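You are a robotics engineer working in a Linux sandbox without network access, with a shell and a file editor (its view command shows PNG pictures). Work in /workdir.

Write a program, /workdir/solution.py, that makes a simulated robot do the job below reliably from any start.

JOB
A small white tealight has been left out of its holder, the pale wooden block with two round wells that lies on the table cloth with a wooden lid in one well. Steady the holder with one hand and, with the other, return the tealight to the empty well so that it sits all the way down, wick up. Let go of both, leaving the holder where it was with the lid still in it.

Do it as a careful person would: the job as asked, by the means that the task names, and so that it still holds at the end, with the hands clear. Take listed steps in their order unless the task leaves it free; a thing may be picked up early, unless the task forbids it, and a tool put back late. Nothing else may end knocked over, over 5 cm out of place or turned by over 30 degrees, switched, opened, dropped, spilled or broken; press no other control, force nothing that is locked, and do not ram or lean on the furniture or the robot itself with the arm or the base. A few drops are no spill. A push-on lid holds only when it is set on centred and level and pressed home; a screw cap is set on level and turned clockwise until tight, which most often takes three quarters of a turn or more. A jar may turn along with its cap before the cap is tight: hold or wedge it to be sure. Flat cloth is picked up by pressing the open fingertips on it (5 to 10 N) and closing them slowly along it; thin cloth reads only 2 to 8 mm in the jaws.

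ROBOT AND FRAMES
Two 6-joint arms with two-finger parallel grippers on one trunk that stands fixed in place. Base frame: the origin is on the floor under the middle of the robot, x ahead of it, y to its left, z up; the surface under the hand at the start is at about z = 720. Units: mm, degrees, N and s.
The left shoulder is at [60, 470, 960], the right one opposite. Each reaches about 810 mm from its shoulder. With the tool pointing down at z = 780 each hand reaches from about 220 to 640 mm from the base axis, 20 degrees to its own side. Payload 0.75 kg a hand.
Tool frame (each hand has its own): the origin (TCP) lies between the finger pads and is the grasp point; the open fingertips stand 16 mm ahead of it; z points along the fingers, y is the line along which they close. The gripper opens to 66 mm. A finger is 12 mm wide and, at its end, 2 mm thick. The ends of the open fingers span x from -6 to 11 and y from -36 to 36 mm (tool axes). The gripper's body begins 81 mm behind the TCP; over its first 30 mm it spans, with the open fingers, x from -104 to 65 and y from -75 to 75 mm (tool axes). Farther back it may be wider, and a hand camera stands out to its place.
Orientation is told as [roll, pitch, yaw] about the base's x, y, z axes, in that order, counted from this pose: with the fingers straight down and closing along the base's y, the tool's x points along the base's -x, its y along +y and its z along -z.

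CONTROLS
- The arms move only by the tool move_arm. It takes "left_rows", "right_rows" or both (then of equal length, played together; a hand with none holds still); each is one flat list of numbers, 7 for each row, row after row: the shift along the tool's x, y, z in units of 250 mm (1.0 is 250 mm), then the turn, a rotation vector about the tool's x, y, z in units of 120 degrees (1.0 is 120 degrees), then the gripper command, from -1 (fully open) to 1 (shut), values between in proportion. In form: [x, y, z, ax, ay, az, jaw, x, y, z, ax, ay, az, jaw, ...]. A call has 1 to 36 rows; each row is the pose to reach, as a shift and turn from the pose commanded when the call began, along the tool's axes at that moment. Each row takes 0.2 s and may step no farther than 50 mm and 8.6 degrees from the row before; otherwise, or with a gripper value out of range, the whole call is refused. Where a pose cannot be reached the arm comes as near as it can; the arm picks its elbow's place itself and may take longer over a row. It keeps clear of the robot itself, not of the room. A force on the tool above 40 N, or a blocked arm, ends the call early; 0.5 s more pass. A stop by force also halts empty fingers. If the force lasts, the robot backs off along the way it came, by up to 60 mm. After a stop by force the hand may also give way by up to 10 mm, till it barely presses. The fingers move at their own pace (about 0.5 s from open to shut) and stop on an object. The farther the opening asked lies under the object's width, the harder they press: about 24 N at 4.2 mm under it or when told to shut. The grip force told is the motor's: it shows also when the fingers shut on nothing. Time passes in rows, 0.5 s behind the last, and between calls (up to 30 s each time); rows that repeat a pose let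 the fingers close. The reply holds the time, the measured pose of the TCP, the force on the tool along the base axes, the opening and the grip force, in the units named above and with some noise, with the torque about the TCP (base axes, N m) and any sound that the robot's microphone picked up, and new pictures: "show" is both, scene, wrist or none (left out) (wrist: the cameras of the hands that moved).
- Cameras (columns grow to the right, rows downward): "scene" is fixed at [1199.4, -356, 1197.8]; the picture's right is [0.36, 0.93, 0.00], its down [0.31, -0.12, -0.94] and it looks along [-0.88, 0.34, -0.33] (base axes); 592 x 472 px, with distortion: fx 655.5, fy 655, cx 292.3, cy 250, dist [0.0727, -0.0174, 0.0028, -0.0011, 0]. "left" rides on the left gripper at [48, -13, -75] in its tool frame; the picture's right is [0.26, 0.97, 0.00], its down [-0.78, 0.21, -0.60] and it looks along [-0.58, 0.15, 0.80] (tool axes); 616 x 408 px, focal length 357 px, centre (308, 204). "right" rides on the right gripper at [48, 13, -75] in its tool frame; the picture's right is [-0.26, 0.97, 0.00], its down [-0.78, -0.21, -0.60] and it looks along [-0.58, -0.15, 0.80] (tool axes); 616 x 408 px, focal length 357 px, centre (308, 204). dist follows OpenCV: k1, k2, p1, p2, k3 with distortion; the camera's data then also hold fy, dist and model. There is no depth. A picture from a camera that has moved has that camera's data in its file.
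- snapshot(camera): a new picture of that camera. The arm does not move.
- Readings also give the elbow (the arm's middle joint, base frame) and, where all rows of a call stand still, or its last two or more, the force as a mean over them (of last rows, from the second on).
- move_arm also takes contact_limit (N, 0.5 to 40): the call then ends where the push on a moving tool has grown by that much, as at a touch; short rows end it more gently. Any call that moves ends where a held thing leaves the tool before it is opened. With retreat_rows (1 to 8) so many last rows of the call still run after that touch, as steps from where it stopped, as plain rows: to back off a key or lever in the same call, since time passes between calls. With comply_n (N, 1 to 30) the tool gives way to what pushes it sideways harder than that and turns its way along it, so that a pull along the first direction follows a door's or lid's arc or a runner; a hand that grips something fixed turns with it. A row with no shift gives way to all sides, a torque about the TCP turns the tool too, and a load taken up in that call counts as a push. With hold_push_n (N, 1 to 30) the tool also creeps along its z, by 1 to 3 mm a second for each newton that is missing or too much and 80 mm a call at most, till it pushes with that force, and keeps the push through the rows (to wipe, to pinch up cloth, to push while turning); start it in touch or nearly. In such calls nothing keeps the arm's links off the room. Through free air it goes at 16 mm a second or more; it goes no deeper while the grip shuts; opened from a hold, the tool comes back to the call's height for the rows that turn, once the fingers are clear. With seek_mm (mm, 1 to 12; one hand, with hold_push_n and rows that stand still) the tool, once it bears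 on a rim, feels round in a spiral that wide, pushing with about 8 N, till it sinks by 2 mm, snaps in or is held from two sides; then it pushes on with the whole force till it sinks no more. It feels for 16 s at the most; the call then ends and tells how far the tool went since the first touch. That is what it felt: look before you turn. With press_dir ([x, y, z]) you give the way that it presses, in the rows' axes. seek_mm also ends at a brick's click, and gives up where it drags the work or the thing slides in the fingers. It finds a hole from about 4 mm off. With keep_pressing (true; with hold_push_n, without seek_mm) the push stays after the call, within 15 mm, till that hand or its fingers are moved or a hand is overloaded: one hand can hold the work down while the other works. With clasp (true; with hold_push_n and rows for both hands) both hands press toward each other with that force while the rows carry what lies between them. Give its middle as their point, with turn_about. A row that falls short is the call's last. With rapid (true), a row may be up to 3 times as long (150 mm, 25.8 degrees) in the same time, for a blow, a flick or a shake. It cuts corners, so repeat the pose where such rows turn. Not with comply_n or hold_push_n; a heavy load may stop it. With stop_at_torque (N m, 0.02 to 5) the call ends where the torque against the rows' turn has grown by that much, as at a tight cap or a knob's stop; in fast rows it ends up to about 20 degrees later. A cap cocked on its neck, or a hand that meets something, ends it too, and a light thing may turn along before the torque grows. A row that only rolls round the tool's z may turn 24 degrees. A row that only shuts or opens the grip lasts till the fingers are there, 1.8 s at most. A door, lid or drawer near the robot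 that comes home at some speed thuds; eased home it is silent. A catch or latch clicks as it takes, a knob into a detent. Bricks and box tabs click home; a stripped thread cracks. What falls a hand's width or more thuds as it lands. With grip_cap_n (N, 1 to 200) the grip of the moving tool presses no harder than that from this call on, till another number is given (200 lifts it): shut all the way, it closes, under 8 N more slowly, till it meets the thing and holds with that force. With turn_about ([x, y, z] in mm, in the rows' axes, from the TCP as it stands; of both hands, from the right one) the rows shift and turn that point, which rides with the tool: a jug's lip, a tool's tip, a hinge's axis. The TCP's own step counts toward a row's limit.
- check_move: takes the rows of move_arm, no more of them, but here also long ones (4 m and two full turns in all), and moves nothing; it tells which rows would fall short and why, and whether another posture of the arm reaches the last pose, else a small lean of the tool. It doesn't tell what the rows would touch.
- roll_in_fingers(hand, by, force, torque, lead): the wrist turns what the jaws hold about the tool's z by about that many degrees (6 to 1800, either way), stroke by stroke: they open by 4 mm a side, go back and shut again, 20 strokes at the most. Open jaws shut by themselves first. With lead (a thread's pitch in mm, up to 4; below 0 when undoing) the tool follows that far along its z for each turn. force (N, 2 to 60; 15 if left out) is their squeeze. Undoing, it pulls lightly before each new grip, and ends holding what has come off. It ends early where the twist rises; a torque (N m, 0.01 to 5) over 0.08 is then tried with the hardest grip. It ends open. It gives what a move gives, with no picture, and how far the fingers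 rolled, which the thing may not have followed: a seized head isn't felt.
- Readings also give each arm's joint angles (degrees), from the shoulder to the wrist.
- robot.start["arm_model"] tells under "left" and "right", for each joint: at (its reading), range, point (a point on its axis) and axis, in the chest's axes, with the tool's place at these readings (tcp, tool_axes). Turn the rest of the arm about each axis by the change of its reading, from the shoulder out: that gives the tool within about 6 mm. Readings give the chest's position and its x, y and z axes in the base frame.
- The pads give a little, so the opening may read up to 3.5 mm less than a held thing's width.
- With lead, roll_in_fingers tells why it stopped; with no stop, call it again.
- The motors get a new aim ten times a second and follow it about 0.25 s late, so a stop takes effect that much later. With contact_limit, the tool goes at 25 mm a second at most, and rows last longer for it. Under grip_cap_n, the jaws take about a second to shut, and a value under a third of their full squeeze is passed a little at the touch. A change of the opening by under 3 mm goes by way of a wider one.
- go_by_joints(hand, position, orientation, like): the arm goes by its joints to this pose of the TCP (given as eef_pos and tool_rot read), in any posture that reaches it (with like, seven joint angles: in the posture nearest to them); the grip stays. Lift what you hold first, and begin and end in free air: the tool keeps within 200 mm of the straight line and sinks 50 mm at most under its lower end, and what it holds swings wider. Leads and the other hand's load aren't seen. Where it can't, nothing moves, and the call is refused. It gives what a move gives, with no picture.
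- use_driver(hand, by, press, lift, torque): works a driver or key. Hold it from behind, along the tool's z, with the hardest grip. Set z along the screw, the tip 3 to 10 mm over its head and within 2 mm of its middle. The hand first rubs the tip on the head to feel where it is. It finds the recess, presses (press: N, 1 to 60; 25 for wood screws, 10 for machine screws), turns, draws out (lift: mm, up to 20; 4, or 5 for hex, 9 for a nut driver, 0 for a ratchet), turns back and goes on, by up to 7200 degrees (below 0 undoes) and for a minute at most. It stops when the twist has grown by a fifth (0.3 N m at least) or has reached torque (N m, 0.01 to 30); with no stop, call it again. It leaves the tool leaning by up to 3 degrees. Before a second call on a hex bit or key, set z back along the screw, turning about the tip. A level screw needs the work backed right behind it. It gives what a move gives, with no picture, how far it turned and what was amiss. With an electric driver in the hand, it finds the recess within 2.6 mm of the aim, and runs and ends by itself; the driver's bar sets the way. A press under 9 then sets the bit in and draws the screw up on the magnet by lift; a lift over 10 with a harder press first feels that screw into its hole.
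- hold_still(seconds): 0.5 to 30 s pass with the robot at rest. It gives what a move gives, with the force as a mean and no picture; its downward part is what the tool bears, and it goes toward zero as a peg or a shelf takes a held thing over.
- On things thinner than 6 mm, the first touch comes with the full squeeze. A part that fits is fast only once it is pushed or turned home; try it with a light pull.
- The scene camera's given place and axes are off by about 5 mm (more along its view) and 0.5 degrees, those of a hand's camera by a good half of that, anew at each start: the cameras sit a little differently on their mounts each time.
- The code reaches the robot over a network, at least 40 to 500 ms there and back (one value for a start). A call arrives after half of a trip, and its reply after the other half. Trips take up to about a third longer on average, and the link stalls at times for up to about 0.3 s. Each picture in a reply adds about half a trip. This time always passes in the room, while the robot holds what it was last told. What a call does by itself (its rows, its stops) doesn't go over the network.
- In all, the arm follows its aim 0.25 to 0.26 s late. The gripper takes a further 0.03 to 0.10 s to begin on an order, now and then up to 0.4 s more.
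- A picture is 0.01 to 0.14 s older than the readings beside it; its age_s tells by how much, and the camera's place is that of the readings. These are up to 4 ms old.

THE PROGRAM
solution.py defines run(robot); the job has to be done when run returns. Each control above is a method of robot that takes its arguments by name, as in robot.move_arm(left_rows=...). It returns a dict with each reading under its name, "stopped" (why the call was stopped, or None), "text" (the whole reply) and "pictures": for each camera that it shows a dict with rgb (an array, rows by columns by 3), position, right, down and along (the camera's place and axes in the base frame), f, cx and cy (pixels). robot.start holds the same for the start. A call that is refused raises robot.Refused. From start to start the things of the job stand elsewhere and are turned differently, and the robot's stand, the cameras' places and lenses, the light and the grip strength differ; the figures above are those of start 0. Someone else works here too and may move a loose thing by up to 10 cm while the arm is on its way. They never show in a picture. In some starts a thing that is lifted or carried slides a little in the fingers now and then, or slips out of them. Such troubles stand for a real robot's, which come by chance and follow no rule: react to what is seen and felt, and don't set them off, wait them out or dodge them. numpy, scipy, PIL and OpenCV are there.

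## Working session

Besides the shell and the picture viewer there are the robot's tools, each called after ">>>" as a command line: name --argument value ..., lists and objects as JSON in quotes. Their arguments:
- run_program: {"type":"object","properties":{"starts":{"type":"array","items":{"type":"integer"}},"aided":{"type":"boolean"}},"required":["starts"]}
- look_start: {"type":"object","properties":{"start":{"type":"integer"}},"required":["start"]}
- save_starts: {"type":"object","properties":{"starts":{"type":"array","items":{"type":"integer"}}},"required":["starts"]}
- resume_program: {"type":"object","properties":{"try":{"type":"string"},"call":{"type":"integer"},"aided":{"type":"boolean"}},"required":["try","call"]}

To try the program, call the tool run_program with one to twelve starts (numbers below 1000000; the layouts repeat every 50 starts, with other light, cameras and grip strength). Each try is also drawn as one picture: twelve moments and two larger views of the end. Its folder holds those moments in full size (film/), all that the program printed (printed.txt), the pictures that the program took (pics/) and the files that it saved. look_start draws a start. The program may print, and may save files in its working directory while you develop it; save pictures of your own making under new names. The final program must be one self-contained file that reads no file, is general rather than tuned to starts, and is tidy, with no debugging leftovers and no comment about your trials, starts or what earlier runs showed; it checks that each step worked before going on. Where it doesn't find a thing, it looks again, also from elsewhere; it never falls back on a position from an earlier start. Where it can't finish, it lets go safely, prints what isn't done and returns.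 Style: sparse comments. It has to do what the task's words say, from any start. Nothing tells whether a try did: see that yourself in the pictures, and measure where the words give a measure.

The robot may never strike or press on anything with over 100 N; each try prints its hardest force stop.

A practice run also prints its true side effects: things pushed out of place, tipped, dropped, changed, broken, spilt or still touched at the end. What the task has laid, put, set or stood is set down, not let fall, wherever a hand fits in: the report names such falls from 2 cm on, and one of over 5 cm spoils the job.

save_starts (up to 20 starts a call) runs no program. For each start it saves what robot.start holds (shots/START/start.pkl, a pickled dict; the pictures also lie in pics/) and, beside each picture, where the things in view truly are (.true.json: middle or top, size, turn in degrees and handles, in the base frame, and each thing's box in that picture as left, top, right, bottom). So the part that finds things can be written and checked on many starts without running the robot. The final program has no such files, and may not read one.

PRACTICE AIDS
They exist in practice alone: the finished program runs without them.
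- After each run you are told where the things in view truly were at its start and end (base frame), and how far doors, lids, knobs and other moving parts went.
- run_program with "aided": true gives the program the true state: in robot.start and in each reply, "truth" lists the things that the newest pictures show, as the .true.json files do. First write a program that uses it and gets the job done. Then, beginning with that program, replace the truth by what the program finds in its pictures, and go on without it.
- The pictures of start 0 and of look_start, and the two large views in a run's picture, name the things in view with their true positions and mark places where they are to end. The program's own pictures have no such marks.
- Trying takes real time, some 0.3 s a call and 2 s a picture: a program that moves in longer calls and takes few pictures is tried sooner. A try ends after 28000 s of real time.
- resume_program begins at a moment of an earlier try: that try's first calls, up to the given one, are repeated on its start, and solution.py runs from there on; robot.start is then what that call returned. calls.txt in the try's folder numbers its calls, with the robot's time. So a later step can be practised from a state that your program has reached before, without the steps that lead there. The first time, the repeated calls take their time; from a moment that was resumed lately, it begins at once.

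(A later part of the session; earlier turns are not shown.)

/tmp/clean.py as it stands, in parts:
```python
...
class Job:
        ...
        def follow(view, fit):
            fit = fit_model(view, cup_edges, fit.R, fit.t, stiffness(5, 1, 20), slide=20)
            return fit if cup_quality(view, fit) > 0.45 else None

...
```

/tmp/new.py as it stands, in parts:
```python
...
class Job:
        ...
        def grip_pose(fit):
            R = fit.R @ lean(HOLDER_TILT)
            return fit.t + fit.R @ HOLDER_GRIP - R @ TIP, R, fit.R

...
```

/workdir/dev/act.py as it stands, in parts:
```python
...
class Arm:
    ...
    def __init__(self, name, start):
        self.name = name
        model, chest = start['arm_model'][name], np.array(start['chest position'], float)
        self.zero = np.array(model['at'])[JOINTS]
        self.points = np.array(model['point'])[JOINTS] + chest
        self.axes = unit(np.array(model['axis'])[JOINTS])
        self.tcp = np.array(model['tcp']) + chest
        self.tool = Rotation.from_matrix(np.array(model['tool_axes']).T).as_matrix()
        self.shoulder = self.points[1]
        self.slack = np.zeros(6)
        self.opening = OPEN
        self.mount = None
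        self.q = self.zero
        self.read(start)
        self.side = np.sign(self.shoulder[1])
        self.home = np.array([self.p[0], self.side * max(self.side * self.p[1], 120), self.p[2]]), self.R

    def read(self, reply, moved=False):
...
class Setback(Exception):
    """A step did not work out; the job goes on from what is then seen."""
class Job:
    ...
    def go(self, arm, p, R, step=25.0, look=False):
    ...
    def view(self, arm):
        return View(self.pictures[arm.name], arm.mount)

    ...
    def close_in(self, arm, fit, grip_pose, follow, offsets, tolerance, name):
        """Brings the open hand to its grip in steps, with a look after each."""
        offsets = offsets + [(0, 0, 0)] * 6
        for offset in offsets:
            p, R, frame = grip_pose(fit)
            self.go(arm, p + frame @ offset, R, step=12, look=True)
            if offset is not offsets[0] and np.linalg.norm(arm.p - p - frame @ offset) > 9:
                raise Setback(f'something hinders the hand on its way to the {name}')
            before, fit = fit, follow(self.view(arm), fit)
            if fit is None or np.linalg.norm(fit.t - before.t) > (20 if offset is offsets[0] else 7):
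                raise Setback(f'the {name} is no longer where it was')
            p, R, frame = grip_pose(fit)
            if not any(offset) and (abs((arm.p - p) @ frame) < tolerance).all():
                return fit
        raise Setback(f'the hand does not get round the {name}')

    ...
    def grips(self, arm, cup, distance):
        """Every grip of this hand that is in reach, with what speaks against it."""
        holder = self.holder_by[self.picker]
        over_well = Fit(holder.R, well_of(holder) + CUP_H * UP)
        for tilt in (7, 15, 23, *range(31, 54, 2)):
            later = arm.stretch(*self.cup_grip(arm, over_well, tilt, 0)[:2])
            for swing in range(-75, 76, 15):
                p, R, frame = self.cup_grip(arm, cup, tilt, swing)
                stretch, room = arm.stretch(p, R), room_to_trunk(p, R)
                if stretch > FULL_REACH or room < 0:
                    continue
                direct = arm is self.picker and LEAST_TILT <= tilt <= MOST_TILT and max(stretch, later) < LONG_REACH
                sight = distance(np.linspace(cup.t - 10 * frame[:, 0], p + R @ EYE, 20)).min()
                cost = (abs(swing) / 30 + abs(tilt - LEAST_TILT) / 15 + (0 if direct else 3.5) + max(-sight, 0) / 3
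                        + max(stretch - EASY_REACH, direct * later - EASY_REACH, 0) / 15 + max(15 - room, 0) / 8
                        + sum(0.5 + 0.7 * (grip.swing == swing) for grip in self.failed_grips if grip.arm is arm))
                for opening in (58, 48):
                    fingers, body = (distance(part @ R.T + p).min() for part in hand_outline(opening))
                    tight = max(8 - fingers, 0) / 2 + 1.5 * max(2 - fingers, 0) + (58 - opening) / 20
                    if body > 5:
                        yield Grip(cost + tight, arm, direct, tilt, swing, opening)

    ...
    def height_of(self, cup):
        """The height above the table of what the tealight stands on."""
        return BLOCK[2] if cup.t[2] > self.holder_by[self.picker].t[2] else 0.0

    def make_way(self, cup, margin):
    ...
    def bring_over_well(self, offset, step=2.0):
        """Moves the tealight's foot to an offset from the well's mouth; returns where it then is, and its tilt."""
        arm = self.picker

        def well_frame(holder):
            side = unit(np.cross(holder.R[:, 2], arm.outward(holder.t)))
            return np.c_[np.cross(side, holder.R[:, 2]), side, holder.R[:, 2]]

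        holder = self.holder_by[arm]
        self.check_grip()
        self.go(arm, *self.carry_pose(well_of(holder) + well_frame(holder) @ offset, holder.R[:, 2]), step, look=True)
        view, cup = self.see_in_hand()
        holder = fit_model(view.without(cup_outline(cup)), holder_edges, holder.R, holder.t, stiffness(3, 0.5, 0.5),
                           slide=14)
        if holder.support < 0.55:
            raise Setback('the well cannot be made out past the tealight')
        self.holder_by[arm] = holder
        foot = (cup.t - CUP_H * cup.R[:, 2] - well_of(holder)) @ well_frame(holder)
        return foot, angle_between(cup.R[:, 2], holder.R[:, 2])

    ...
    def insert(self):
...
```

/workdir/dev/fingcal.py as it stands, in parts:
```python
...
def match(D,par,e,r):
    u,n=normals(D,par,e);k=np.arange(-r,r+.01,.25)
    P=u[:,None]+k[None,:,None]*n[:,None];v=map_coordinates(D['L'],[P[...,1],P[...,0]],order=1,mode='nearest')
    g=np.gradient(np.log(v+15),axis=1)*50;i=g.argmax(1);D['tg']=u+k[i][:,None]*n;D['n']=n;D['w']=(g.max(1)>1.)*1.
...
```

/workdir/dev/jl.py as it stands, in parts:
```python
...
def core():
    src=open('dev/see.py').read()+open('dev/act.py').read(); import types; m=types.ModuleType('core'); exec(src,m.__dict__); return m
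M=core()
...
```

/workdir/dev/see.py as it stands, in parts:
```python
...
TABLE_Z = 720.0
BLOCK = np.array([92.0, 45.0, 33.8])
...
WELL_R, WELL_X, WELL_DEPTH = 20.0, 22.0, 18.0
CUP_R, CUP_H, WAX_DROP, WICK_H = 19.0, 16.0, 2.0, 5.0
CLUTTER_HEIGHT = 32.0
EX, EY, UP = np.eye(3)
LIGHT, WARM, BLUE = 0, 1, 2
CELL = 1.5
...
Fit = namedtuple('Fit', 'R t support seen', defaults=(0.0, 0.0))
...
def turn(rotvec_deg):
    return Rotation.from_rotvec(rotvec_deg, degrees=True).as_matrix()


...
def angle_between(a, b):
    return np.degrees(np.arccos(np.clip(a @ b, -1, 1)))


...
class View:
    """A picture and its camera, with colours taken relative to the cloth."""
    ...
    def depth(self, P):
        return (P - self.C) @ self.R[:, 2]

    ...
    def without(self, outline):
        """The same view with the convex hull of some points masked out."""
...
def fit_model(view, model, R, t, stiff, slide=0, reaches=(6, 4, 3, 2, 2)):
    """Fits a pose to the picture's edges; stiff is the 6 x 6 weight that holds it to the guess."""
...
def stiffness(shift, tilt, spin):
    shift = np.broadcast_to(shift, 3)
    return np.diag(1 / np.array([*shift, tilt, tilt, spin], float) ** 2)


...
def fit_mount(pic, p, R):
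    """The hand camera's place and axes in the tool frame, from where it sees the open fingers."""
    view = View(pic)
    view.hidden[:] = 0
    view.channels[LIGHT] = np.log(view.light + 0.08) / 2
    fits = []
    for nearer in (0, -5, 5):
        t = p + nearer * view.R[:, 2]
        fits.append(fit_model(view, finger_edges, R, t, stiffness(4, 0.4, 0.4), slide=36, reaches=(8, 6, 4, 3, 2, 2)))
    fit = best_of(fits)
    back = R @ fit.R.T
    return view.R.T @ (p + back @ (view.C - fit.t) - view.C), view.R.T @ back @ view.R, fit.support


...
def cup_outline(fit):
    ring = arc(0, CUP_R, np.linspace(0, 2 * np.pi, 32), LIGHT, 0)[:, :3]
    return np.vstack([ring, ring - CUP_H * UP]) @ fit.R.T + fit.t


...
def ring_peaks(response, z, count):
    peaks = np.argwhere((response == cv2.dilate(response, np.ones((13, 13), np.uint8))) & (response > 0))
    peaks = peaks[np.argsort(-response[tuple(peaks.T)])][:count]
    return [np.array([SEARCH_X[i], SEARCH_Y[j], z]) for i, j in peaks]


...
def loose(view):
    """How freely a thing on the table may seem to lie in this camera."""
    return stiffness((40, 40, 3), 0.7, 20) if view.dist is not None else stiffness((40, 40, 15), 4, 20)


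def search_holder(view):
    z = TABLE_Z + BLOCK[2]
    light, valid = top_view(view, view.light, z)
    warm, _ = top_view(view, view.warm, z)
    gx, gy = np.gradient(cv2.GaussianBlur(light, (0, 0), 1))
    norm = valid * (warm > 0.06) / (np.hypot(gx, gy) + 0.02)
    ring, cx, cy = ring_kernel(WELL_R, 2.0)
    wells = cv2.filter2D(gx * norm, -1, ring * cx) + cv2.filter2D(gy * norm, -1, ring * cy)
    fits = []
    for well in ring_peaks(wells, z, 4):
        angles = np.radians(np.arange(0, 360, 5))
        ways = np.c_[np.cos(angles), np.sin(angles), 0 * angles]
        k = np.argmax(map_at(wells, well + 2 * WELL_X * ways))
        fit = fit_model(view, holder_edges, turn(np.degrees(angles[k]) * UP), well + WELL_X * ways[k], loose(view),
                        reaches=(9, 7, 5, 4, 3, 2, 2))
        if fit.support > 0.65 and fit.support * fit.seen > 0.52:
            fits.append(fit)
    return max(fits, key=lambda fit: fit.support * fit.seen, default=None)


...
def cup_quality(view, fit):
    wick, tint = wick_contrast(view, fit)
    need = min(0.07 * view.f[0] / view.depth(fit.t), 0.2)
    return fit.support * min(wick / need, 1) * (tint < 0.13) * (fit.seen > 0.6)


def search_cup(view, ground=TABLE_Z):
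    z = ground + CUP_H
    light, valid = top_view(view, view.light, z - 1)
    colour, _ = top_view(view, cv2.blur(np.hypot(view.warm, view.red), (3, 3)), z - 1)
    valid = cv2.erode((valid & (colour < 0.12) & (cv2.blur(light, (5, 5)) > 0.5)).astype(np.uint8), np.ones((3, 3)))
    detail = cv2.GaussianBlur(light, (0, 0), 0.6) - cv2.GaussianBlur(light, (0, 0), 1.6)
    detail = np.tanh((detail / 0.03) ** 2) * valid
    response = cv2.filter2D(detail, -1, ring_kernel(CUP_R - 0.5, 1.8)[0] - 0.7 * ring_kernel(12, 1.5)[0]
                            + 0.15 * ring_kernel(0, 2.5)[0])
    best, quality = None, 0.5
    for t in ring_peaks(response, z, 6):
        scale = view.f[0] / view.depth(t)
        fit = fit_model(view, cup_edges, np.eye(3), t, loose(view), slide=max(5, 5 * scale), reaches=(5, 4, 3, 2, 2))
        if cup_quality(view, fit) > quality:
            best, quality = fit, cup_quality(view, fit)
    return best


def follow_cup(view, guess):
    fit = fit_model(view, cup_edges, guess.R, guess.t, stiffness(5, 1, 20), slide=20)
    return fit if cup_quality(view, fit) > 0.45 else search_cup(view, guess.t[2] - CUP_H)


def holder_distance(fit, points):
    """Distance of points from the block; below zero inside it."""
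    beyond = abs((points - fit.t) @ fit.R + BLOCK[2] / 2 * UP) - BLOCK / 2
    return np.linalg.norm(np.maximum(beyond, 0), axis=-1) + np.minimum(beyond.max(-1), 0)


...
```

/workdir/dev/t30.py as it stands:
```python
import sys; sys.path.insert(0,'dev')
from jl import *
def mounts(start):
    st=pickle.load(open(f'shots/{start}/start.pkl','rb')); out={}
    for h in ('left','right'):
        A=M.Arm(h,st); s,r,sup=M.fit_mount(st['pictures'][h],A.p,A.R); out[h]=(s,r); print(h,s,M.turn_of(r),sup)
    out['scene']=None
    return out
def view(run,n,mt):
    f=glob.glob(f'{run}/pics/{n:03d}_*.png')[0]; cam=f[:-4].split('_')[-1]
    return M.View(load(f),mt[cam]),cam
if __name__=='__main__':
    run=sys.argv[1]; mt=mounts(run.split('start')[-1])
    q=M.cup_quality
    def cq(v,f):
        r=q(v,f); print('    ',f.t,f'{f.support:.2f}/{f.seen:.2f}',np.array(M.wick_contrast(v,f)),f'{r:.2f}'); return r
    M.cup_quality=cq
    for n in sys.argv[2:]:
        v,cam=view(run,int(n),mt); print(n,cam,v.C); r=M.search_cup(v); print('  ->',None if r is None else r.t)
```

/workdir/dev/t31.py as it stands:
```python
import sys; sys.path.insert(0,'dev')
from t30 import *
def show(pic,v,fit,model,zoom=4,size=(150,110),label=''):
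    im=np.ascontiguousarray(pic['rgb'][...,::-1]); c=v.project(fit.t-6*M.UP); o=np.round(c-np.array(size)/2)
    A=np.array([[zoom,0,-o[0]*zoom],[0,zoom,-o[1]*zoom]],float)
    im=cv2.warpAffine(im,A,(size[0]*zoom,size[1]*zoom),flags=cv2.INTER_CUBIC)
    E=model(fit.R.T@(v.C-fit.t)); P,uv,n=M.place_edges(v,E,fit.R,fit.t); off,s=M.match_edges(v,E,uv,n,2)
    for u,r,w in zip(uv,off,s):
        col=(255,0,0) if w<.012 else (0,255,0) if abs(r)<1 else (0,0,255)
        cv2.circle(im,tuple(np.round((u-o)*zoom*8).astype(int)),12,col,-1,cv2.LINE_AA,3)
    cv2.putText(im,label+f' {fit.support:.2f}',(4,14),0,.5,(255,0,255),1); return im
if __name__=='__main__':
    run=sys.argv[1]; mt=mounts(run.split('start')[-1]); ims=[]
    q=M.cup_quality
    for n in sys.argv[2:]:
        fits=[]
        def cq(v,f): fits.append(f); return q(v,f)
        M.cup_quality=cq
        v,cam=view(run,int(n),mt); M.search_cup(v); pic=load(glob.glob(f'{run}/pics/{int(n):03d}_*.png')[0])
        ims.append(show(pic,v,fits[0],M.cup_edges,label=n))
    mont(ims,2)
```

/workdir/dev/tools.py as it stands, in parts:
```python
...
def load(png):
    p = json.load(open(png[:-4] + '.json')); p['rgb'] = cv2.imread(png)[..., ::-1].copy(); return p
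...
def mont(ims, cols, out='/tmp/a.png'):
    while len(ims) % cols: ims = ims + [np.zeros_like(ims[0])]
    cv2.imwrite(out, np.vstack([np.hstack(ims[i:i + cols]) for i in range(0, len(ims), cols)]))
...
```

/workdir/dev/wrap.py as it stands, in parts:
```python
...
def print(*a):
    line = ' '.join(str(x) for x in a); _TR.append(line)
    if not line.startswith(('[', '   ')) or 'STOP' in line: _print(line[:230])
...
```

```bash
cd /workdir && cp dev/see.py dev/see_040.py && cp dev/act.py dev/act_040.py && python3 - <<'E'
s=open('dev/see.py').read()
s=s.replace('''def search_holder(view):
    z = TABLE_Z + BLOCK[2]
    light, valid''','''def search_at_heights(view, z, candidates, quality, least, sure):
    """The best candidate; to a hand's camera, whose place is not well known, things may seem higher or lower."""
    best, merit = None, least
    for error in HEIGHT_ERRORS if view.dist is None else (0,):
        for fit in candidates(view, z + error):
            if abs(fit.t[2] - z) < 35 and angle_between(fit.R[:, 2], UP) < 11 and quality(view, fit) > merit:
                best, merit = fit, quality(view, fit)
        if merit > sure:
            break
    return best


def holder_candidates(view, z):
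    light, valid''')
s=s.replace('''    fits = []
    for well in ring_peaks(wells, z, 4):''','''    for well in ring_peaks(wells, z, 4):''')
s=s.replace('''        fit = fit_model(view, holder_edges, turn(np.degrees(angles[k]) * UP), well + WELL_X * ways[k], loose(view),
                        reaches=(9, 7, 5, 4, 3, 2, 2))
        if fit.support > 0.65 and fit.support * fit.seen > 0.52:
            fits.append(fit)
    return max(fits, key=lambda fit: fit.support * fit.seen, default=None)
''','''        yield fit_model(view, holder_edges, turn(np.degrees(angles[k]) * UP), well + WELL_X * ways[k], loose(view),
                        reaches=(9, 7, 5, 4, 3, 2, 2))


def holder_quality(view, fit):
    return fit.support * min(fit.seen / 0.6, 1) * (0.9 + 0.1 * fit.seen)


def search_holder(view):
    return search_at_heights(view, TABLE_Z + BLOCK[2], holder_candidates, holder_quality, 0.68, 0.87)
''')
s=s.replace('''def search_cup(view, ground=TABLE_Z):
    z = ground + CUP_H
    light''','''def cup_candidates(view, z):
    light''')
s=s.replace('''    best, quality = None, 0.5
    for t in ring_peaks(response, z, 6):
        scale = view.f[0] / view.depth(t)
        fit = fit_model(view, cup_edges, np.eye(3), t, loose(view), slide=max(5, 5 * scale), reaches=(5, 4, 3, 2, 2))
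        if cup_quality(view, fit) > quality:
            best, quality = fit, cup_quality(view, fit)
    return best
''','''    for t in ring_peaks(response, z, 6):
        scale = view.f[0] / view.depth(t)
        yield fit_model(view, cup_edges, np.eye(3), t, loose(view), slide=max(5, 5 * scale), reaches=(5, 4, 3, 2, 2))


def search_cup(view, ground=TABLE_Z):
    return search_at_heights(view, ground + CUP_H, cup_candidates, cup_quality, 0.5, 0.8)
''')
s=s.replace("CLUTTER_HEIGHT = 32.0\n","CLUTTER_HEIGHT = 32.0\nHEIGHT_ERRORS = (0, -10, -20, 10, -5, -15, -27)\n")
open('dev/see.py','w').write(s)
E
cat > dev/t33.py <<'E'
import sys; sys.path.insert(0,'dev')
from jl import *
import multiprocessing as mp, time, random, types
cv2.setNumThreads(1)
OLD=types.ModuleType('o'); exec(open('dev/see_040.py').read(),OLD.__dict__)
kind=sys.argv[1]; N=int(sys.argv[2]); do_old=len(sys.argv)>3
def perturbed(r,rng):
    R,t=r[kind][:2]; pic=load(r['f'])
    z0=736 if kind=='cup' else 753.8
    a=rng.uniform(0,2*np.pi); tilt=rng.uniform(2,7); dz=rng.uniform(-25,12)
    want=M.turn(tilt*np.array([np.cos(a),np.sin(a),0]))[:,2]
    Q=M.Rotation.align_vectors([want],[R[:,2]])[0].as_matrix(); t2=np.r_[t[:2],z0+dz]
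    pic['position']=t2+Q@(np.array(pic['position'])-t)
    for k in ('right','down','along'): pic[k]=Q@np.array(pic[k])
    return pic,t2,tilt,dz,Q@R
def one(a):
    i,r=a; pic,t,tilt,dz,R=perturbed(r,np.random.default_rng(i)); out=[]
    for mod in ([M,OLD] if do_old else [M]):
        t0=time.process_time(); v=mod.View(pic); f=getattr(mod,'search_'+kind)(v)
        out.append((None if f is None else (np.linalg.norm(f.t-t),M.angle_between(f.R[:,2],R[:,2]),M.cup_quality(v,f) if kind=='cup' else f.support),time.process_time()-t0))
    return r['f'],tilt,dz,r[kind][-1] if kind=='cup' else r[kind][2],np.linalg.norm(r['C']-r[kind][1]),out
if __name__=='__main__':
    R=pickle.load(open('dev/corp.pkl','rb'))
    G=[r for r in R if r[kind] and (r['cup'][4]>.7 if kind=='cup' else r['holder'][2]>.85 and r['holder'][3]>.7) and np.linalg.norm(r['C']-r[kind][1])<300]
    print(len(G)); G=(G*3)[:N]
    with mp.Pool(2) as P: res=P.map(one,list(enumerate(G)),chunksize=4)
    for k in range(1+do_old):
        o=[r[5][k] for r in res]; print('new old'.split()[k],'missed',sum(x[0] is None for x in o),'wrong',sum(x[0] is not None and x[0][0]>4 for x in o),'of',len(o),'time',np.mean([x[1] for x in o]))
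    q=[r[5][0][0][2] for r in res if r[5][0][0] and r[5][0][0][0]<4]; print('right q',np.percentile(q,[0,1,5,25,50]))
    for r in res:
        x=r[5][0][0]
        if x is None or x[0]>4 or x[1]>3: print(r[0],np.array(r[1:5]),None if x is None else np.array(x))
E
export OMP_NUM_THREADS=1 OPENBLAS_NUM_THREADS=1; python3 dev/t33.py cup 220 old; python3 dev/t33.py holder 200 old
```

```text
229
new missed 0 wrong 1 of 220 time 0.3017102000363638
old missed 43 wrong 12 of 220 time 0.19848550098636406
right q [0.7  0.71 0.82 0.88 0.91]
runs/032_start537/pics/006_right.png [  5.92 -18.62   0.8  247.41] [15.45  6.86  0.56]
264
new missed 0 wrong 0 of 200 time 0.2667051880750001
old missed 33 wrong 1 of 200 time 0.1861239942799999
right q [0.86 0.86 0.89 0.95 0.98]
runs/033_start87/pics/005_right.png [  3.8    1.     0.86 190.18] [1.08 4.45 0.97]
runs/033_start537/pics/006_right.png [  5.31 -22.45   0.86 129.65] [1.35 4.02 0.86]
runs/032_start887/pics/005_right.png [  5.74   3.89   0.94 182.04] [0.51 3.08 0.97]
runs/031_start637/pics/006_right.png [  6.5    2.72   0.86 131.82] [1.25 4.   0.86]
runs/031_start537/pics/005_right.png [  4.89 -19.75   0.9  190.03] [1.76 6.62 0.89]
runs/032_start137/pics/005_right.png [  4.72 -20.89   0.89 186.72] [0.82 3.03 0.97]
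```

```bash
cd /workdir && cat > dev/t34.py <<'E'
import sys; sys.path.insert(0,'dev')
from t31 import *
import multiprocessing as mp
cv2.setNumThreads(1)
def one(r):
    v=M.View(load(r['f'])); c=M.search_cup(v); h=M.search_holder(v)
    return r['f'],v.C,None if c is None else (tuple(c),M.cup_quality(v,c)),None if h is None else (tuple(h),M.holder_quality(v,h))
if __name__=='__main__':
    R=pickle.load(open('dev/corp.pkl','rb'))[:520]
    with mp.Pool(2) as P: res=P.map(one,R,chunksize=4)
    pickle.dump(res,open('/tmp/res.pkl','wb'))
E
export OMP_NUM_THREADS=1 OPENBLAS_NUM_THREADS=1; time python3 dev/t34.py; cat > dev/t35.py <<'E'
import sys; sys.path.insert(0,'dev')
from t31 import *
res=pickle.load(open('/tmp/res.pkl','rb')); k=2 if sys.argv[1]=='cup' else 3
L=[r for r in res if r[k]]; print(len(L))
far=lambda r:np.linalg.norm(r[1]-r[k][0][1])
L=[r for r in L if r[k][1]<float(sys.argv[2]) or far(r)>380]; L.sort(key=lambda r:r[k][1]); ims=[]
for r in L[:63]:
    pic=load(r[0]); v=M.View(pic); f=M.Fit(*r[k][0]); w=int((60 if k==2 else 130)*v.f[0]/v.depth(f.t)); 
    im=show(pic,v,f,M.cup_edges if k==2 else M.holder_edges,zoom=max(1,round(170/w)),size=(w,int(w*.85)))
    im=cv2.resize(im,(170,145)); cv2.putText(im,f'q{r[k][1]:.2f} d{far(r):.0f} z{f.t[2]:.0f}',(2,138),0,.45,(0,255,255),1); ims.append(im)
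print(len(L)); mont(ims,9)
E
python3 dev/t35.py cup 0.78
```

```text
228
35
real	5m37.449s
user	10m14.764s
sys	0m52.022s
```

View /tmp/a.png

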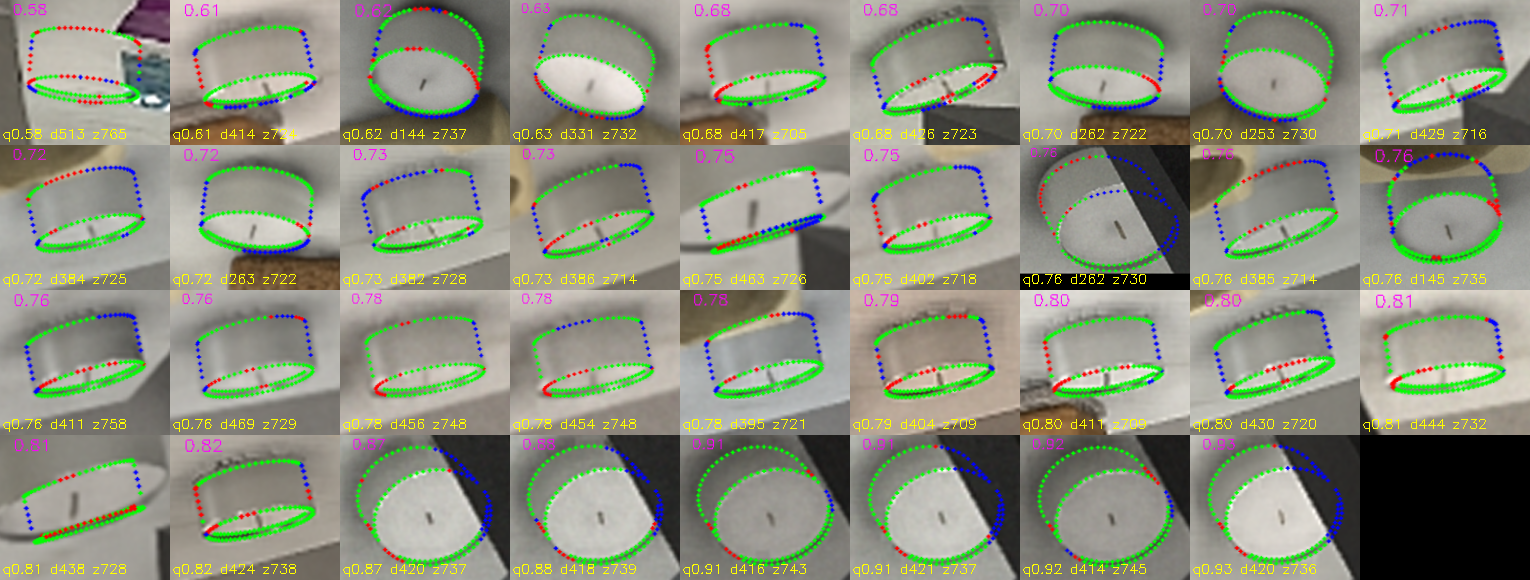

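```bash
cd /workdir && python3 - <<'E'
s=open('dev/see.py').read()
old=s[s.index('def follow_cup'):s.index('def holder_distance')]
s=s.replace(old,'''def follow_cup(view, guess):
    fit = fit_model(view, cup_edges, guess.R, guess.t, stiffness(5, 1, 20), slide=20)
    quality = cup_quality(view, fit)
    other = search_cup(view, guess.t[2] - CUP_H) if quality < 0.7 else None
    if other and cup_quality(view, other) > quality + 0.1:
        return other
    return fit if quality > 0.45 else other


''')
open('dev/see.py','w').write(s)
a=open('dev/act.py').read()
old=a[a.index('        offsets = offsets + [(0, 0, 0)] * 6'):a.index("            p, R, frame = grip_pose(fit)\n            if not any")]
new='''        first, offsets = offsets[0], offsets + [(0, 0, 0)] * 6
        for offset in offsets:
            p, R, frame = grip_pose(fit)
            self.go(arm, p + frame @ offset, R, step=12, look=True)
            if offset is not first and np.linalg.norm(arm.p - p - frame @ offset) > 9:
                raise Setback(f'something hinders the hand on its way to the {name}')
            before, fit = fit, follow(self.view(arm), fit)
            shift = np.inf if fit is None else np.linalg.norm(fit.t - before.t)
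            if shift > (32 if offset is first else 7):
                raise Setback(f'the {name} is no longer where it was')
            if shift > 12 and len(offsets) < 12:
                offsets.insert(1, first)
'''
new=new.replace('''        first, offsets = offsets[0], offsets + [(0, 0, 0)] * 6
        for offset in offsets:
''','''        offsets = offsets + [(0, 0, 0)] * 6
        first = offsets[0]
        for offset in offsets:
''')
print(old)
E
grep -n "follow" runs/03[3489]*/trace.txt | awk -F'follow' '{print $2}' | python3 -c "
import sys,re,numpy as np
d=[]
for l in sys.stdin:
    m=re.match(r'\s*\[([^\]]*)\] \[([^\]]*)\] ([\d.]+)',l)
    if m: d.append([np.linalg.norm(np.array(m[1].split(),float)),np.linalg.norm(np.array(m[2].split(),float)),float(m[3])])
    else: print(l.strip())
d=np.array(d); print(len(d)); print(np.percentile(d,[0,1,50,95,99,100],axis=0))
"; sed -n 1,60p runs/039_start24/trace.txt 2>/dev/null | cut -c1-200 || true; ls -d runs/039*
```

```text
        offsets = offsets + [(0, 0, 0)] * 6
        for offset in offsets:
            p, R, frame = grip_pose(fit)
            self.go(arm, p + frame @ offset, R, step=12, look=True)
            if offset is not offsets[0] and np.linalg.norm(arm.p - p - frame @ offset) > 9:
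                raise Setback(f'something hinders the hand on its way to the {name}')
            before, fit = fit, follow(self.view(arm), fit)
            if fit is None or np.linalg.norm(fit.t - before.t) > (20 if offset is offsets[0] else 7):
                raise Setback(f'the {name} is no longer where it was')

None
None
410
[[ 0.1         0.          0.53      ]
 [ 0.10372792  0.1         0.5709    ]
 [ 1.04160845  0.31622777  0.83      ]
 [ 2.85314002  1.4123346   1.        ]
 [ 6.90976686  1.87010554  1.        ]
 [25.92913419  2.68886593  1.        ]]
runs/039_start200
runs/039_start201
runs/039_start202
runs/039_start204
runs/039_start205
runs/039_start206
runs/039_start207
runs/039_start208
runs/039_start210
runs/039_start211
```

```bash
cd /workdir && python3 - <<'E'
a=open('dev/act.py').read()
old=a[a.index('        offsets = offsets + [(0, 0, 0)] * 6'):a.index("            p, R, frame = grip_pose(fit)\n            if not any")]
new='''        shift = np.inf
        for n, offset in enumerate(offsets[:1] + offsets + [(0, 0, 0)] * 6):
            if n == 1 and shift < 8:
                continue
            p, R, frame = grip_pose(fit)
            self.go(arm, p + frame @ offset, R, step=12, look=True)
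            if n > 1 and np.linalg.norm(arm.p - p - frame @ offset) > 9:
                raise Setback(f'something hinders the hand on its way to the {name}')
            before, fit = fit, follow(self.view(arm), fit)
            shift = np.linalg.norm(fit.t - before.t) if fit else np.inf
            if shift > (32, 12, 7)[min(n, 2)]:
                raise Setback(f'the {name} is no longer where it was')
'''
a=a.replace(old,new)
a=a.replace('''        return BLOCK[2] if cup.t[2] > self.holder_by[self.picker].t[2] else 0.0
''','''        holder = self.holder_by[self.picker]
        above = (cup.t - holder.t) @ holder.R[:, 2] > CUP_H / 2
        return BLOCK[2] if above and holder_distance(holder, cup.t) < CUP_H + 8 else 0.0
''')
a=a.replace('''        holder = fit_model(view.without(cup_outline(cup)), holder_edges, holder.R, holder.t, stiffness(3, 0.5, 0.5),
                           slide=14)
        if holder.support < 0.55:
''','''        view = view.without(cup_outline(cup))
        holder = fit_model(view, holder_edges, holder.R, holder.t, stiffness(3, 0.5, 0.5), slide=14)
        if holder.support < 0.55 and not (holder := self.search_holder(view)):
''')
open('dev/act.py','w').write(a)
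E
cat dev/see.py dev/act.py dev/wrap.py > solution.py; python3 -c "import solution"
```

```text
(no output)
```

>>> run_program --starts '[1028,1032,1031,1027]' --aided false

```text
start 1028: the program ran to its end; ended at 96 s after 42 calls; force stops 0; side effects: none; picture: runs/042_start1028/film.png
truly, at the start (base frame, mm): wooden holder block middle [470.0, -100.0, 736.0], turned -90.0 degrees; tealight middle [408.0, -67.0, 728.0], turned -106.0 degrees; block top [470.0, -79.0, 735.0], turned -90.0 degrees; foil wrapping sheet middle [460.0, -500.0, 721.0], its own corners [[388.0, -405.0, 721.0], [374.0, -584.0, 720.0], [534.0, -595.0, 720.0], [545.0, -417.0, 721.0]], 100% lying open; round wooden lid middle [470.0, -122.0, 740.0], turned -90.0 degrees; beeswax block middle [700.0, -280.0, 732.0], turned -78.0 degrees; sanding block middle [720.0, -150.0, 735.0], turned -15.0 degrees; felt waxing block middle [650.0, 130.0, 735.0], turned -98.0 degrees; small carton middle [841.0, -477.0, 775.0], turned -87.0 degrees
truly, at the end (base frame, mm): wooden holder block middle [471.0, -99.0, 736.0], turned -89.0 degrees; tealight middle [470.0, -78.0, 743.0], turned -101.0 degrees; block top [471.0, -78.0, 735.0], turned -89.0 degrees; foil wrapping sheet middle [460.0, -500.0, 721.0], its own corners [[388.0, -405.0, 721.0], [374.0, -584.0, 720.0], [534.0, -595.0, 720.0], [545.0, -417.0, 721.0]], 100% lying open; round wooden lid middle [472.0, -121.0, 740.0], turned -90.0 degrees; beeswax block middle [700.0, -280.0, 732.0], turned -78.0 degrees; sanding block middle [720.0, -150.0, 735.0], turned -15.0 degrees; small carton middle [841.0, -477.0, 775.0], turned -87.0 degrees
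The tealight sits in its well.

start 1032: the program ran to its end; ended at 85 s after 38 calls; force stops 0; side effects: none; picture: runs/042_start1032/film.png
truly, at the start (base frame, mm): wooden holder block middle [470.0, 0.0, 736.0], turned -90.0 degrees; tealight middle [560.0, 68.0, 728.0], turned 177.0 degrees; block top [470.0, 21.0, 735.0], turned -90.0 degrees; round wooden lid middle [470.0, -22.0, 740.0], turned -90.0 degrees; foil wrapping sheet middle [460.0, -400.0, 721.0], its own corners [[388.0, -305.0, 721.0], [374.0, -484.0, 720.0], [534.0, -495.0, 720.0], [545.0, -317.0, 721.0]], 100% lying open; felt waxing block middle [650.0, 230.0, 735.0], turned -98.0 degrees; beeswax block middle [700.0, -180.0, 732.0], turned -78.0 degrees; sanding block middle [720.0, -50.0, 735.0], turned -15.0 degrees
truly, at the end (base frame, mm): wooden holder block middle [470.0, -1.0, 736.0], turned -90.0 degrees; tealight middle [471.0, 21.0, 743.0], turned 166.0 degrees; block top [470.0, 21.0, 735.0], turned -90.0 degrees; round wooden lid middle [470.0, -22.0, 740.0], turned -90.0 degrees; foil wrapping sheet middle [460.0, -400.0, 721.0], its own corners [[388.0, -305.0, 721.0], [374.0, -484.0, 720.0], [534.0, -495.0, 720.0], [545.0, -317.0, 721.0]], 100% lying open; felt waxing block middle [650.0, 230.0, 735.0], turned -98.0 degrees; beeswax block middle [700.0, -180.0, 732.0], turned -78.0 degrees; sanding block middle [720.0, -50.0, 735.0], turned -15.0 degrees
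The tealight sits in its well.

start 1031: the program ran to its end; ended at 109 s after 42 calls; force stops 0; side effects: none; picture: runs/042_start1031/film.png
truly, at the start (base frame, mm): wooden holder block middle [470.0, 0.0, 736.0], turned -90.0 degrees; tealight middle [592.0, 150.0, 728.0], turned -80.0 degrees; block top [470.0, 21.0, 735.0], turned -90.0 degrees; felt waxing block middle [650.0, 230.0, 735.0], turned -98.0 degrees; round wooden lid middle [470.0, -22.0, 740.0], turned -90.0 degrees; foil wrapping sheet middle [460.0, -400.0, 721.0], its own corners [[388.0, -305.0, 721.0], [374.0, -484.0, 720.0], [534.0, -495.0, 720.0], [545.0, -317.0, 721.0]], 100% lying open
truly, at the end (base frame, mm): wooden holder block middle [470.0, 0.0, 736.0], turned -90.0 degrees; tealight middle [470.0, 21.0, 743.0], turned -109.0 degrees; block top [470.0, 21.0, 735.0], turned -90.0 degrees; felt waxing block middle [650.0, 230.0, 735.0], turned -98.0 degrees; round wooden lid middle [470.0, -22.0, 740.0], turned -90.0 degrees; foil wrapping sheet middle [460.0, -400.0, 721.0], its own corners [[388.0, -305.0, 721.0], [374.0, -484.0, 720.0], [534.0, -495.0, 720.0], [545.0, -317.0, 721.0]], 100% lying open
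truly, parts that move: inspection lamp switch slides from 0 (shut) to 2 (open) mm: -0 at the start, -0 to -0 on the way, -0 at the end
Looking again: the tealight is no longer where it was
The tealight sits in its well.

start 1027: the program ran to its end; ended at 114 s after 49 calls; force stops 0; side effects: none; picture: runs/042_start1027/film.png
truly, at the start (base frame, mm): wooden holder block middle [470.0, -100.0, 736.0], turned -90.0 degrees; tealight middle [376.0, 83.0, 728.0], turned -64.0 degrees; block top [470.0, -79.0, 735.0], turned -90.0 degrees; round wooden lid middle [470.0, -122.0, 740.0], turned -90.0 degrees; felt waxing block middle [650.0, 130.0, 735.0], turned -98.0 degrees
truly, at the end (base frame, mm): wooden holder block middle [471.0, -100.0, 736.0], turned -90.0 degrees; tealight middle [471.0, -79.0, 743.0], turned -69.0 degrees; block top [471.0, -78.0, 735.0], turned -90.0 degrees; round wooden lid middle [471.0, -121.0, 740.0], turned -90.0 degrees
Looking again: the tealight is no longer where it was
The tealight sits in its well.
```

```bash
cd /workdir && sed -n 10,34p runs/040_start1032/calls.txt | tr '\n' ';'; echo; cat dev/x5.py; cat runs/042_start1032/trace.txt | cut -c1-210 | head -70
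```

```text
10 26.6 s move_arm;11 28.0 s move_arm;12 30.4 s move_arm;13 33.0 s move_arm;14 35.7 s move_arm;15 38.4 s move_arm;16 41.4 s move_arm;17 41.6 s snapshot;18 43.0 s move_arm;19 45.5 s move_arm;20 48.1 s move_arm;21 52.1 s move_arm;22 58.0 s move_arm;23 58.0 s snapshot;24 62.1 s move_arm;25 65.7 s move_arm;26 69.3 s move_arm;27 72.8 s move_arm;28 76.9 s move_arm;29 80.1 s move_arm;30 83.9 s move_arm;31 88.1 s move_arm;32 92.1 s move_arm;33 94.8 s move_arm;34 97.8 s move_arm;

_LAY=[(337,59),(373,40),(508,2),(398,103),(435,163),(389,155),(499,2),(453,96),(357,25),(461,29),(459,26),(325,106),(535,46),(567,49),(525,100),(494,85),(346,-13),(536,82),(495,132),(339,164)]
def _layout(start):
    st=start['truth']; c=[x for x in st if x['name']=='tealight'][0]['centre']
    return int(np.argmin([np.hypot(c[0]-a,c[1]-b) for a,b in _LAY]))
_SPOTS=[(52,10),(-50,-20),(62,30),(-90,100),(50,10),(0,74),(55,-25),(-55,-60),(49,0),(75,-20),(-45,62),(45,62)]
_run0=_run
def _run(robot):
    job=Job(robot); job.calibrate(); job.locate_holder(); view,holder=job.inspect_holder()
    for _ in range(3):
        try: job.free_hands(); job.fetch_cup(); break
        except Setback as e: print('prep',e)
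    x,y=_SPOTS[_layout(robot.start)%12]; arm=job.picker
    spot=np.array([x,y,job.table_z+CUP_H]); spot[:2]+=holder.t[:2]
    tilt=np.degrees(np.arctan2(-job.in_hand.R[0,2],-job.in_hand.R[2,2]))
    cup=Fit(holder.R,spot); best=None
    for swing in range(-90,91,10):
        for t in (tilt,tilt+6,tilt-6):
            R=arm.aim(spot,holder.R[:,2],lean(t)[2],swing); p=spot-R@job.in_hand.t
            if arm.stretch(p,R)>FULL_REACH-10 or room_to_trunk(p,R)<0: continue
            f,b=(holder_distance(holder,part@R.T+p).min() for part in hand_outline(46))
            c=max(6-f,0)*2+max(5-b,0)*2+abs(swing)/60+abs(t-tilt)/6
            if best is None or c<best[0]: best=(c,swing,t,f,b,p,R)
    print('SPOT',spot,best and best[:5])
    if best is None: job.set_down()
    else:
        p,R=best[5:]
        for h,s in ((52,20),(10,8),(0,3)): job.go(arm,p+h*UP,R,s)
        job.carrier=None; job.set_jaws(arm,46); job.rise(arm,80)
    arm.opening=OPEN; job.go_home(arm)
    r=robot.hold_still(seconds=1); start=dict(robot.start); start.update({k:v for k,v in r.items() if k!='pictures'})
    start['pictures']={c:robot.snapshot(camera=c)['pictures'][c] for c in ('left','right','scene')}
    print('SECOND at',robot.n)
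    first=robot.start; robot.start=start
    try: _run0(robot)
    finally: robot.start=first
[1] search_holder [462.6   3.2 741.5] ax [-0.6  0.6] 0.99/1.00
[1] find holder [462.6   3.2 741.5] ax [-0.6  0.6] 0.99/1.00
[2] go right [ 463.  -111.3  809.1] miss [-0.7  1.3 -3.4] [-0.1  0.6 -0.2] q5 47
[2] search_holder [444.5   7.7 742.6] ax [-0.7  1.9] 0.98/0.93
[3] go right [453.5 -68.1 778.7] miss [-0.1 -0.5 -1.4] [0.1 0.1 0.3] q5 49
   follow [4.8 0.1 0.8] [-0.1 -0.1  0. ] 0.99/0.99
[4] go right [455.4 -42.5 755.6] miss [-0.1 -1.7 -0.6] [-0.1 -0.2 -0. ] q5 47
   follow [2.4 0.9 1. ] [ 0.2 -0.   0.1] 1.00/1.00
[5] go right [456.2 -26.3 741.8] miss [-0.1 -0.6 -0.8] [-0.4 -0.1 -0.1] q5 46
   follow [1.8 0.  0.4] [ 0.1 -0.2 -0.2] 0.94/1.00
[5] close_in [453.6   8.8 744.7] ax [-1.   1.7] 0.94/1.00
[6] set_jaws right 0 -> 44.5
[7] go left [404.5  82.9 819.1] miss [-0.6  2.2 -4.3] [ 0.8  0.3 -0. ] q5 16
[7] search_holder [473.3   4.2 737.6] ax [ 2.3 -2.6] 0.99/0.96
[8] go left [452.1  48.8 784.6] miss [-1.2  0.3 -1.7] [-0.   0.2 -0.1] q5 19
[8] inspect_holder [472.3   2.5 741.9] ax [ 2.4 -2.7] 0.99/0.84
   seated False [ 0.9 -0.8 -6.6] 0.07 [19.  34.3]
[9] go left [508.1 109.1 806.5] miss [ 0.3 -0.9  1.2] [ 0.1  0.2 -0. ] q5 23
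[9] sight_cup [559.8  72.2 724.6] ax [ 2.7 -1.8] 0.91/1.00
[9] plan_grip (0.0, 'left', True, (31, 0, 58))
[10] go left [533.8  92.8 778.3] miss [ 0.1 -0.4 -1.1] [-0.3 -0.1  0.2] q5 29
[11] go left [549.1  80.1 758.3] miss [-1.8  0.2 -1.7] [ 0.   0.4 -0.1] q5 31
[12] go left [556.7  74.1 746.4] miss [ 0.2 -0.4 -0.9] [ 0.2 -0.3 -0. ] q5 32
[13] go left [559.   72.1 740.1] miss [ 0.8 -0.  -0.2] [0.  0.3 0.3] q5 34
[13] close_in [561.8  69.5 730.3] ax [ 3.1 -2.3] 0.76/0.94
[14] set_jaws left 0 -> 36.7
[14] see_in_hand [ 1.2  0.7 10. ] ax [-28.5   0.1] 0.00/0.00 sup 0.80 w 36.7
[15] go left [559.4  71.5 789.6] miss [0.2 0.6 0.2] [ 0.  -0.1 -0.2] q5 38
[15] see_in_hand [ 1.5  0.5 10. ] ax [-28.1   0.2] 0.00/0.00 sup 0.66 w 36.7
[16] go left [468.8  33.5 785.1] miss [2.1 0.4 1.6] [ 0.1 -0.8  0. ] q5 32
[16] see_in_hand [ 1.6  0.8 10.2] ax [-28.2  -0.1] 0.00/0.00 sup 0.84 w 36.7
[16] bring_over_well ((-8, 4, 16), 15) FOOT [-5.4  5.7 15.4] tilt 1.0 H [472.    4.  744.1] ax [ 2.5 -2.7] 0.86/0.39
[17] go left [468.3  31.5 781.3] miss [-0.8  1.  -2. ] [0.1 0.5 0.1] q5 31
[17] see_in_hand [ 1.6  0.6 10.2] ax [-28.3   0.1] 0.00/0.00 sup 0.84 w 36.7
[17] bring_over_well ((-5, 2.2, 10),) FOOT [-6.5  2.2  6.8] tilt 0.5 H [472.2   3.7 745.4] ax [ 2.2 -2.6] 0.85/0.33
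[18] go left [469.   28.7 777.8] miss [-0.3  0.1  1.4] [ 0.1  0.1 -0. ] q5 32
[18] see_in_hand [ 1.6  0.6 10. ] ax [-28.3   0. ] 0.00/0.00 sup 0.83 w 36.7
[18] bring_over_well ((-2.6, 0.8, 5.5),) FOOT [-3.2  0.5  7.1] tilt 0.5 H [472.3   3.6 745.2] ax [ 2.2 -2.8] 0.84/0.36
[19] go left [469.6  27.  773.9] miss [-1.  -0.6 -0.4] [ 0.1 -0.3  0. ] q5 32
[19] see_in_hand [ 1.4  0.9 10.1] ax [-28.3   0.3] 0.00/0.00 sup 0.83 w 36.7
[19] bring_over_well ((-1, 0, 2),) FOOT [-1.3 -1.2  1.2] tilt 0.5 H [472.9   3.7 745.5] ax [ 2.  -2.7] 0.92/0.30
[20] go left [469.8  27.  774.3] miss [-0.7 -0.3 -0.8] [ 0.1  0.  -0.1] q5 32
[20] see_in_hand [ 1.5  0.8 10.2] ax [-28.3   0.3] 0.00/0.00 sup 0.84 w 36.7
[20] bring_over_well ((-1, 0, 2),) FOOT [-1.2 -0.7  1.2] tilt 0.7 H [472.8   3.6 745.4] ax [ 1.9 -2.6] 0.93/0.29
[21] go left [470.   26.9 770.2] miss [ 0.8 -1.3  0.8] [-0.2  0.3 -0.2] q5 31
[21] see_in_hand [ 1.5  0.8 10.2] ax [-28.1   0.3] 0.00/0.00 sup 0.80 w 36.7
[21] bring_over_well ((-0.3, 0, -2.0), 1.5) FOOT [ 1.   0.2 -1.4] tilt 0.1 H [472.4   3.  745.8] ax [ 1.9 -2.4] 0.87/0.29
[22] go left [469.6  26.6 766.5] miss [ 0.6 -0.1  1.4] [-0.2 -0.1  0.1] q5 30
[22] see_in_hand [2.3 0.7 9. ] ax [-28.8   0.4] 0.00/0.00 sup 0.68 w 36.7
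[22] bring_over_well ((-0.3, 0, -6.0), 1.5) FOOT [-1.8  0.4 -3.7] tilt 0.7 H [472.5   2.6 745.6] ax [ 1.9 -2.4] 0.80/0.24
[23] go left [470.8  25.3 765.6] miss [ 0.4 -0.5  0.9] [-0.1 -0.1  0. ] q5 30
[23] see_in_hand [1.9 0.7 9.9] ax [-28.6   0.3] 0.00/0.00 sup 0.72 w 36.7
[23] bring_over_well ((-0.3, 0, -6.0), 1.5) FOOT [ 0.1  0.2 -5.5] tilt 0.4 H [473.1   1.7 745.4] ax [ 1.9 -2.4] 0.85/0.26
[23] enter_well True
[24] set_jaws left 50 -> 50.4
[25] go left [472.1  24.5 791.7] miss [-0.6  1.8 -2. ] [ 0.3  0.1 -0.1] q5 32
[26] set_jaws left 56 -> 55.7
[27] go left [472.2  26.1 820. ] miss [-0.4  0.  -1.7] [0.3 0.5 0. ] q5 37
[28] go left [451.9  46.4 792.3] miss [ 0.6 -0.6  2.7] [-0.3 -0.3 -0.3] q5 20
[28] inspect_holder [471.9   2.8 742.3] ax [ 1.9 -2.6] 0.90/0.79
   seated True [-0.2 -0.1 -0.9] 0.82 [49.8  0.8]
[29] set_jaws right 66.0 -> 66.1
[30] go right [459.7 -51.8 787.7] miss [-0.7  1.9 -0.2] [ 0.1 -0.1  0.1] q5 48
[31] go right [ 467.3 -119.4  859.7] miss [-1.  -0.6  0.5] [0.3 0.4 0.2] q5 56
[32] set_jaws left 66.0 -> 65.5
[33] go left [452.7  45.2 820. ] miss [ 0.8 -0.1  1. ] [-0.3 -0.4  0.1] q5 22
[34] go left [450.7  47.6 789.3] miss [-1.5  1.9 -2. ] [ 0.2  0.1 -0.1] q5 20
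[34] inspect_holder [472.4   2.2 742.2] ax [ 2.2 -2.7] 0.89/0.87
   seated True [-0.2 -0.1 -0.7] 0.85 [44.9  0.9]
[35] set_jaws left 66.0 -> 65.5
```

```bash
cd /workdir && cat > dev/x7.py <<'E'

_run0=_run
def _run(robot):
    start=dict(_pk.load(open('/workdir/shots/1032/start.pkl','rb'))) if 'arm_model' not in robot.start else dict(robot.start)
    print('keys',list(robot.start)[:30])
    r=robot.hold_still(seconds=1); start.update({k:v for k,v in r.items() if k!='pictures'})
    start['pictures']={c:robot.snapshot(camera=c)['pictures'][c] for c in ('left','right','scene')}
    first=robot.start; robot.start=start
    try: _run0(robot)
    finally: robot.start=first
E
python3 - <<'E'
import pickle
st=pickle.load(open('/workdir/shots/1032/start.pkl','rb'))
open('/workdir/dev/x7.py','w').write(open('/workdir/dev/x7.py').read().replace("dict(_pk.load(open('/workdir/shots/1032/start.pkl','rb')))", repr({'arm_model':st['arm_model'],'chest position':list(st['chest position'])})))
E
cat dev/see.py dev/act.py dev/wrap.py dev/x7.py > solution.py; python3 -c "import solution"
```

```text
(no output)
```

>>> resume_program --try "040_start1032" --call 23 --aided false

```text
start 1032: the program ran to its end; ended at 58 s after 0 calls; force stops 0; side effects: none; picture: runs/043_start1032/film.png
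truly, at the start (base frame, mm): wooden holder block middle [470.0, 0.0, 736.0], turned -90.0 degrees; tealight middle [560.0, 68.0, 728.0], turned 177.0 degrees; block top [470.0, 21.0, 735.0], turned -90.0 degrees; round wooden lid middle [470.0, -22.0, 740.0], turned -90.0 degrees; foil wrapping sheet middle [460.0, -400.0, 721.0], its own corners [[388.0, -305.0, 721.0], [374.0, -484.0, 720.0], [534.0, -495.0, 720.0], [545.0, -317.0, 721.0]], 100% lying open; felt waxing block middle [650.0, 230.0, 735.0], turned -98.0 degrees; beeswax block middle [700.0, -180.0, 732.0], turned -78.0 degrees; sanding block middle [720.0, -50.0, 735.0], turned -15.0 degrees
truly, at the end (base frame, mm): wooden holder block middle [470.0, 0.0, 736.0], turned -90.0 degrees; tealight middle [598.0, -21.0, 728.0], turned 175.0 degrees; block top [470.0, 21.0, 735.0], turned -90.0 degrees; round wooden lid middle [470.0, -21.0, 740.0], turned -91.0 degrees; foil wrapping sheet middle [460.0, -400.0, 721.0], its own corners [[388.0, -305.0, 721.0], [374.0, -484.0, 720.0], [534.0, -495.0, 720.0], [545.0, -317.0, 721.0]], 100% lying open; felt waxing block middle [650.0, 230.0, 735.0], turned -98.0 degrees; beeswax block middle [700.0, -180.0, 732.0], turned -78.0 degrees; sanding block middle [720.0, -50.0, 735.0], turned -15.0 degrees
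Traceback (most recent call last):
  File "solution.py", line 1384, in run
    try: _run(rec)
         ~~~~^^^^^
  File "solution.py", line 1324, in run
    faults = job.work()
  File "solution.py", line 1299, in work
    self.persist(self.calibrate, 1)
    ~~~~~~~~~~~~^^^^^^^^^^^^^^^^^^^
  File "solution.py", line 1267, in persist
    if not step():
           ~~~~^^
  File "solution.py", line 821, in calibrate
    shift, rotation, support = fit_mount(self.pictures[arm.name], arm.p, arm.R)
                                         ~~~~~~~~~~~~~^^^^^^^^^^
KeyError: 'left'
Traceback (most recent call last):
  File "solution.py", line 1384, in run
    try: _run(rec)
         ~~~~^^^^^
  File "solution.py", line 1324, in run
    faults = job.work()
  File "solution.py", line 1299, in work
    self.per
```

```bash
cd /workdir && wc -c dev/x7.py; python3 - <<'E'
import pickle
st=pickle.load(open('/workdir/shots/1032/start.pkl','rb'))
src='''
_run0=_run
def _run(robot):
    start=dict(robot.start) if 'arm_model' in robot.start else %r
    r=robot.hold_still(seconds=1); start.update({k:v for k,v in r.items() if k!='pictures'})
    start['pictures']={c:robot.snapshot(camera=c)['pictures'][c] for c in ('left','right','scene')}
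    first=robot.start; robot.start=start
    try: _run0(robot)
    finally: robot.start=first
''' % {'arm_model':st['arm_model'],'chest position':list(st['chest position'])}
open('/workdir/dev/x7.py','w').write(src)
E
cat dev/see.py dev/act.py dev/wrap.py dev/x7.py > solution.py; python3 -c "import solution"
```

```text
0 dev/x7.py
```

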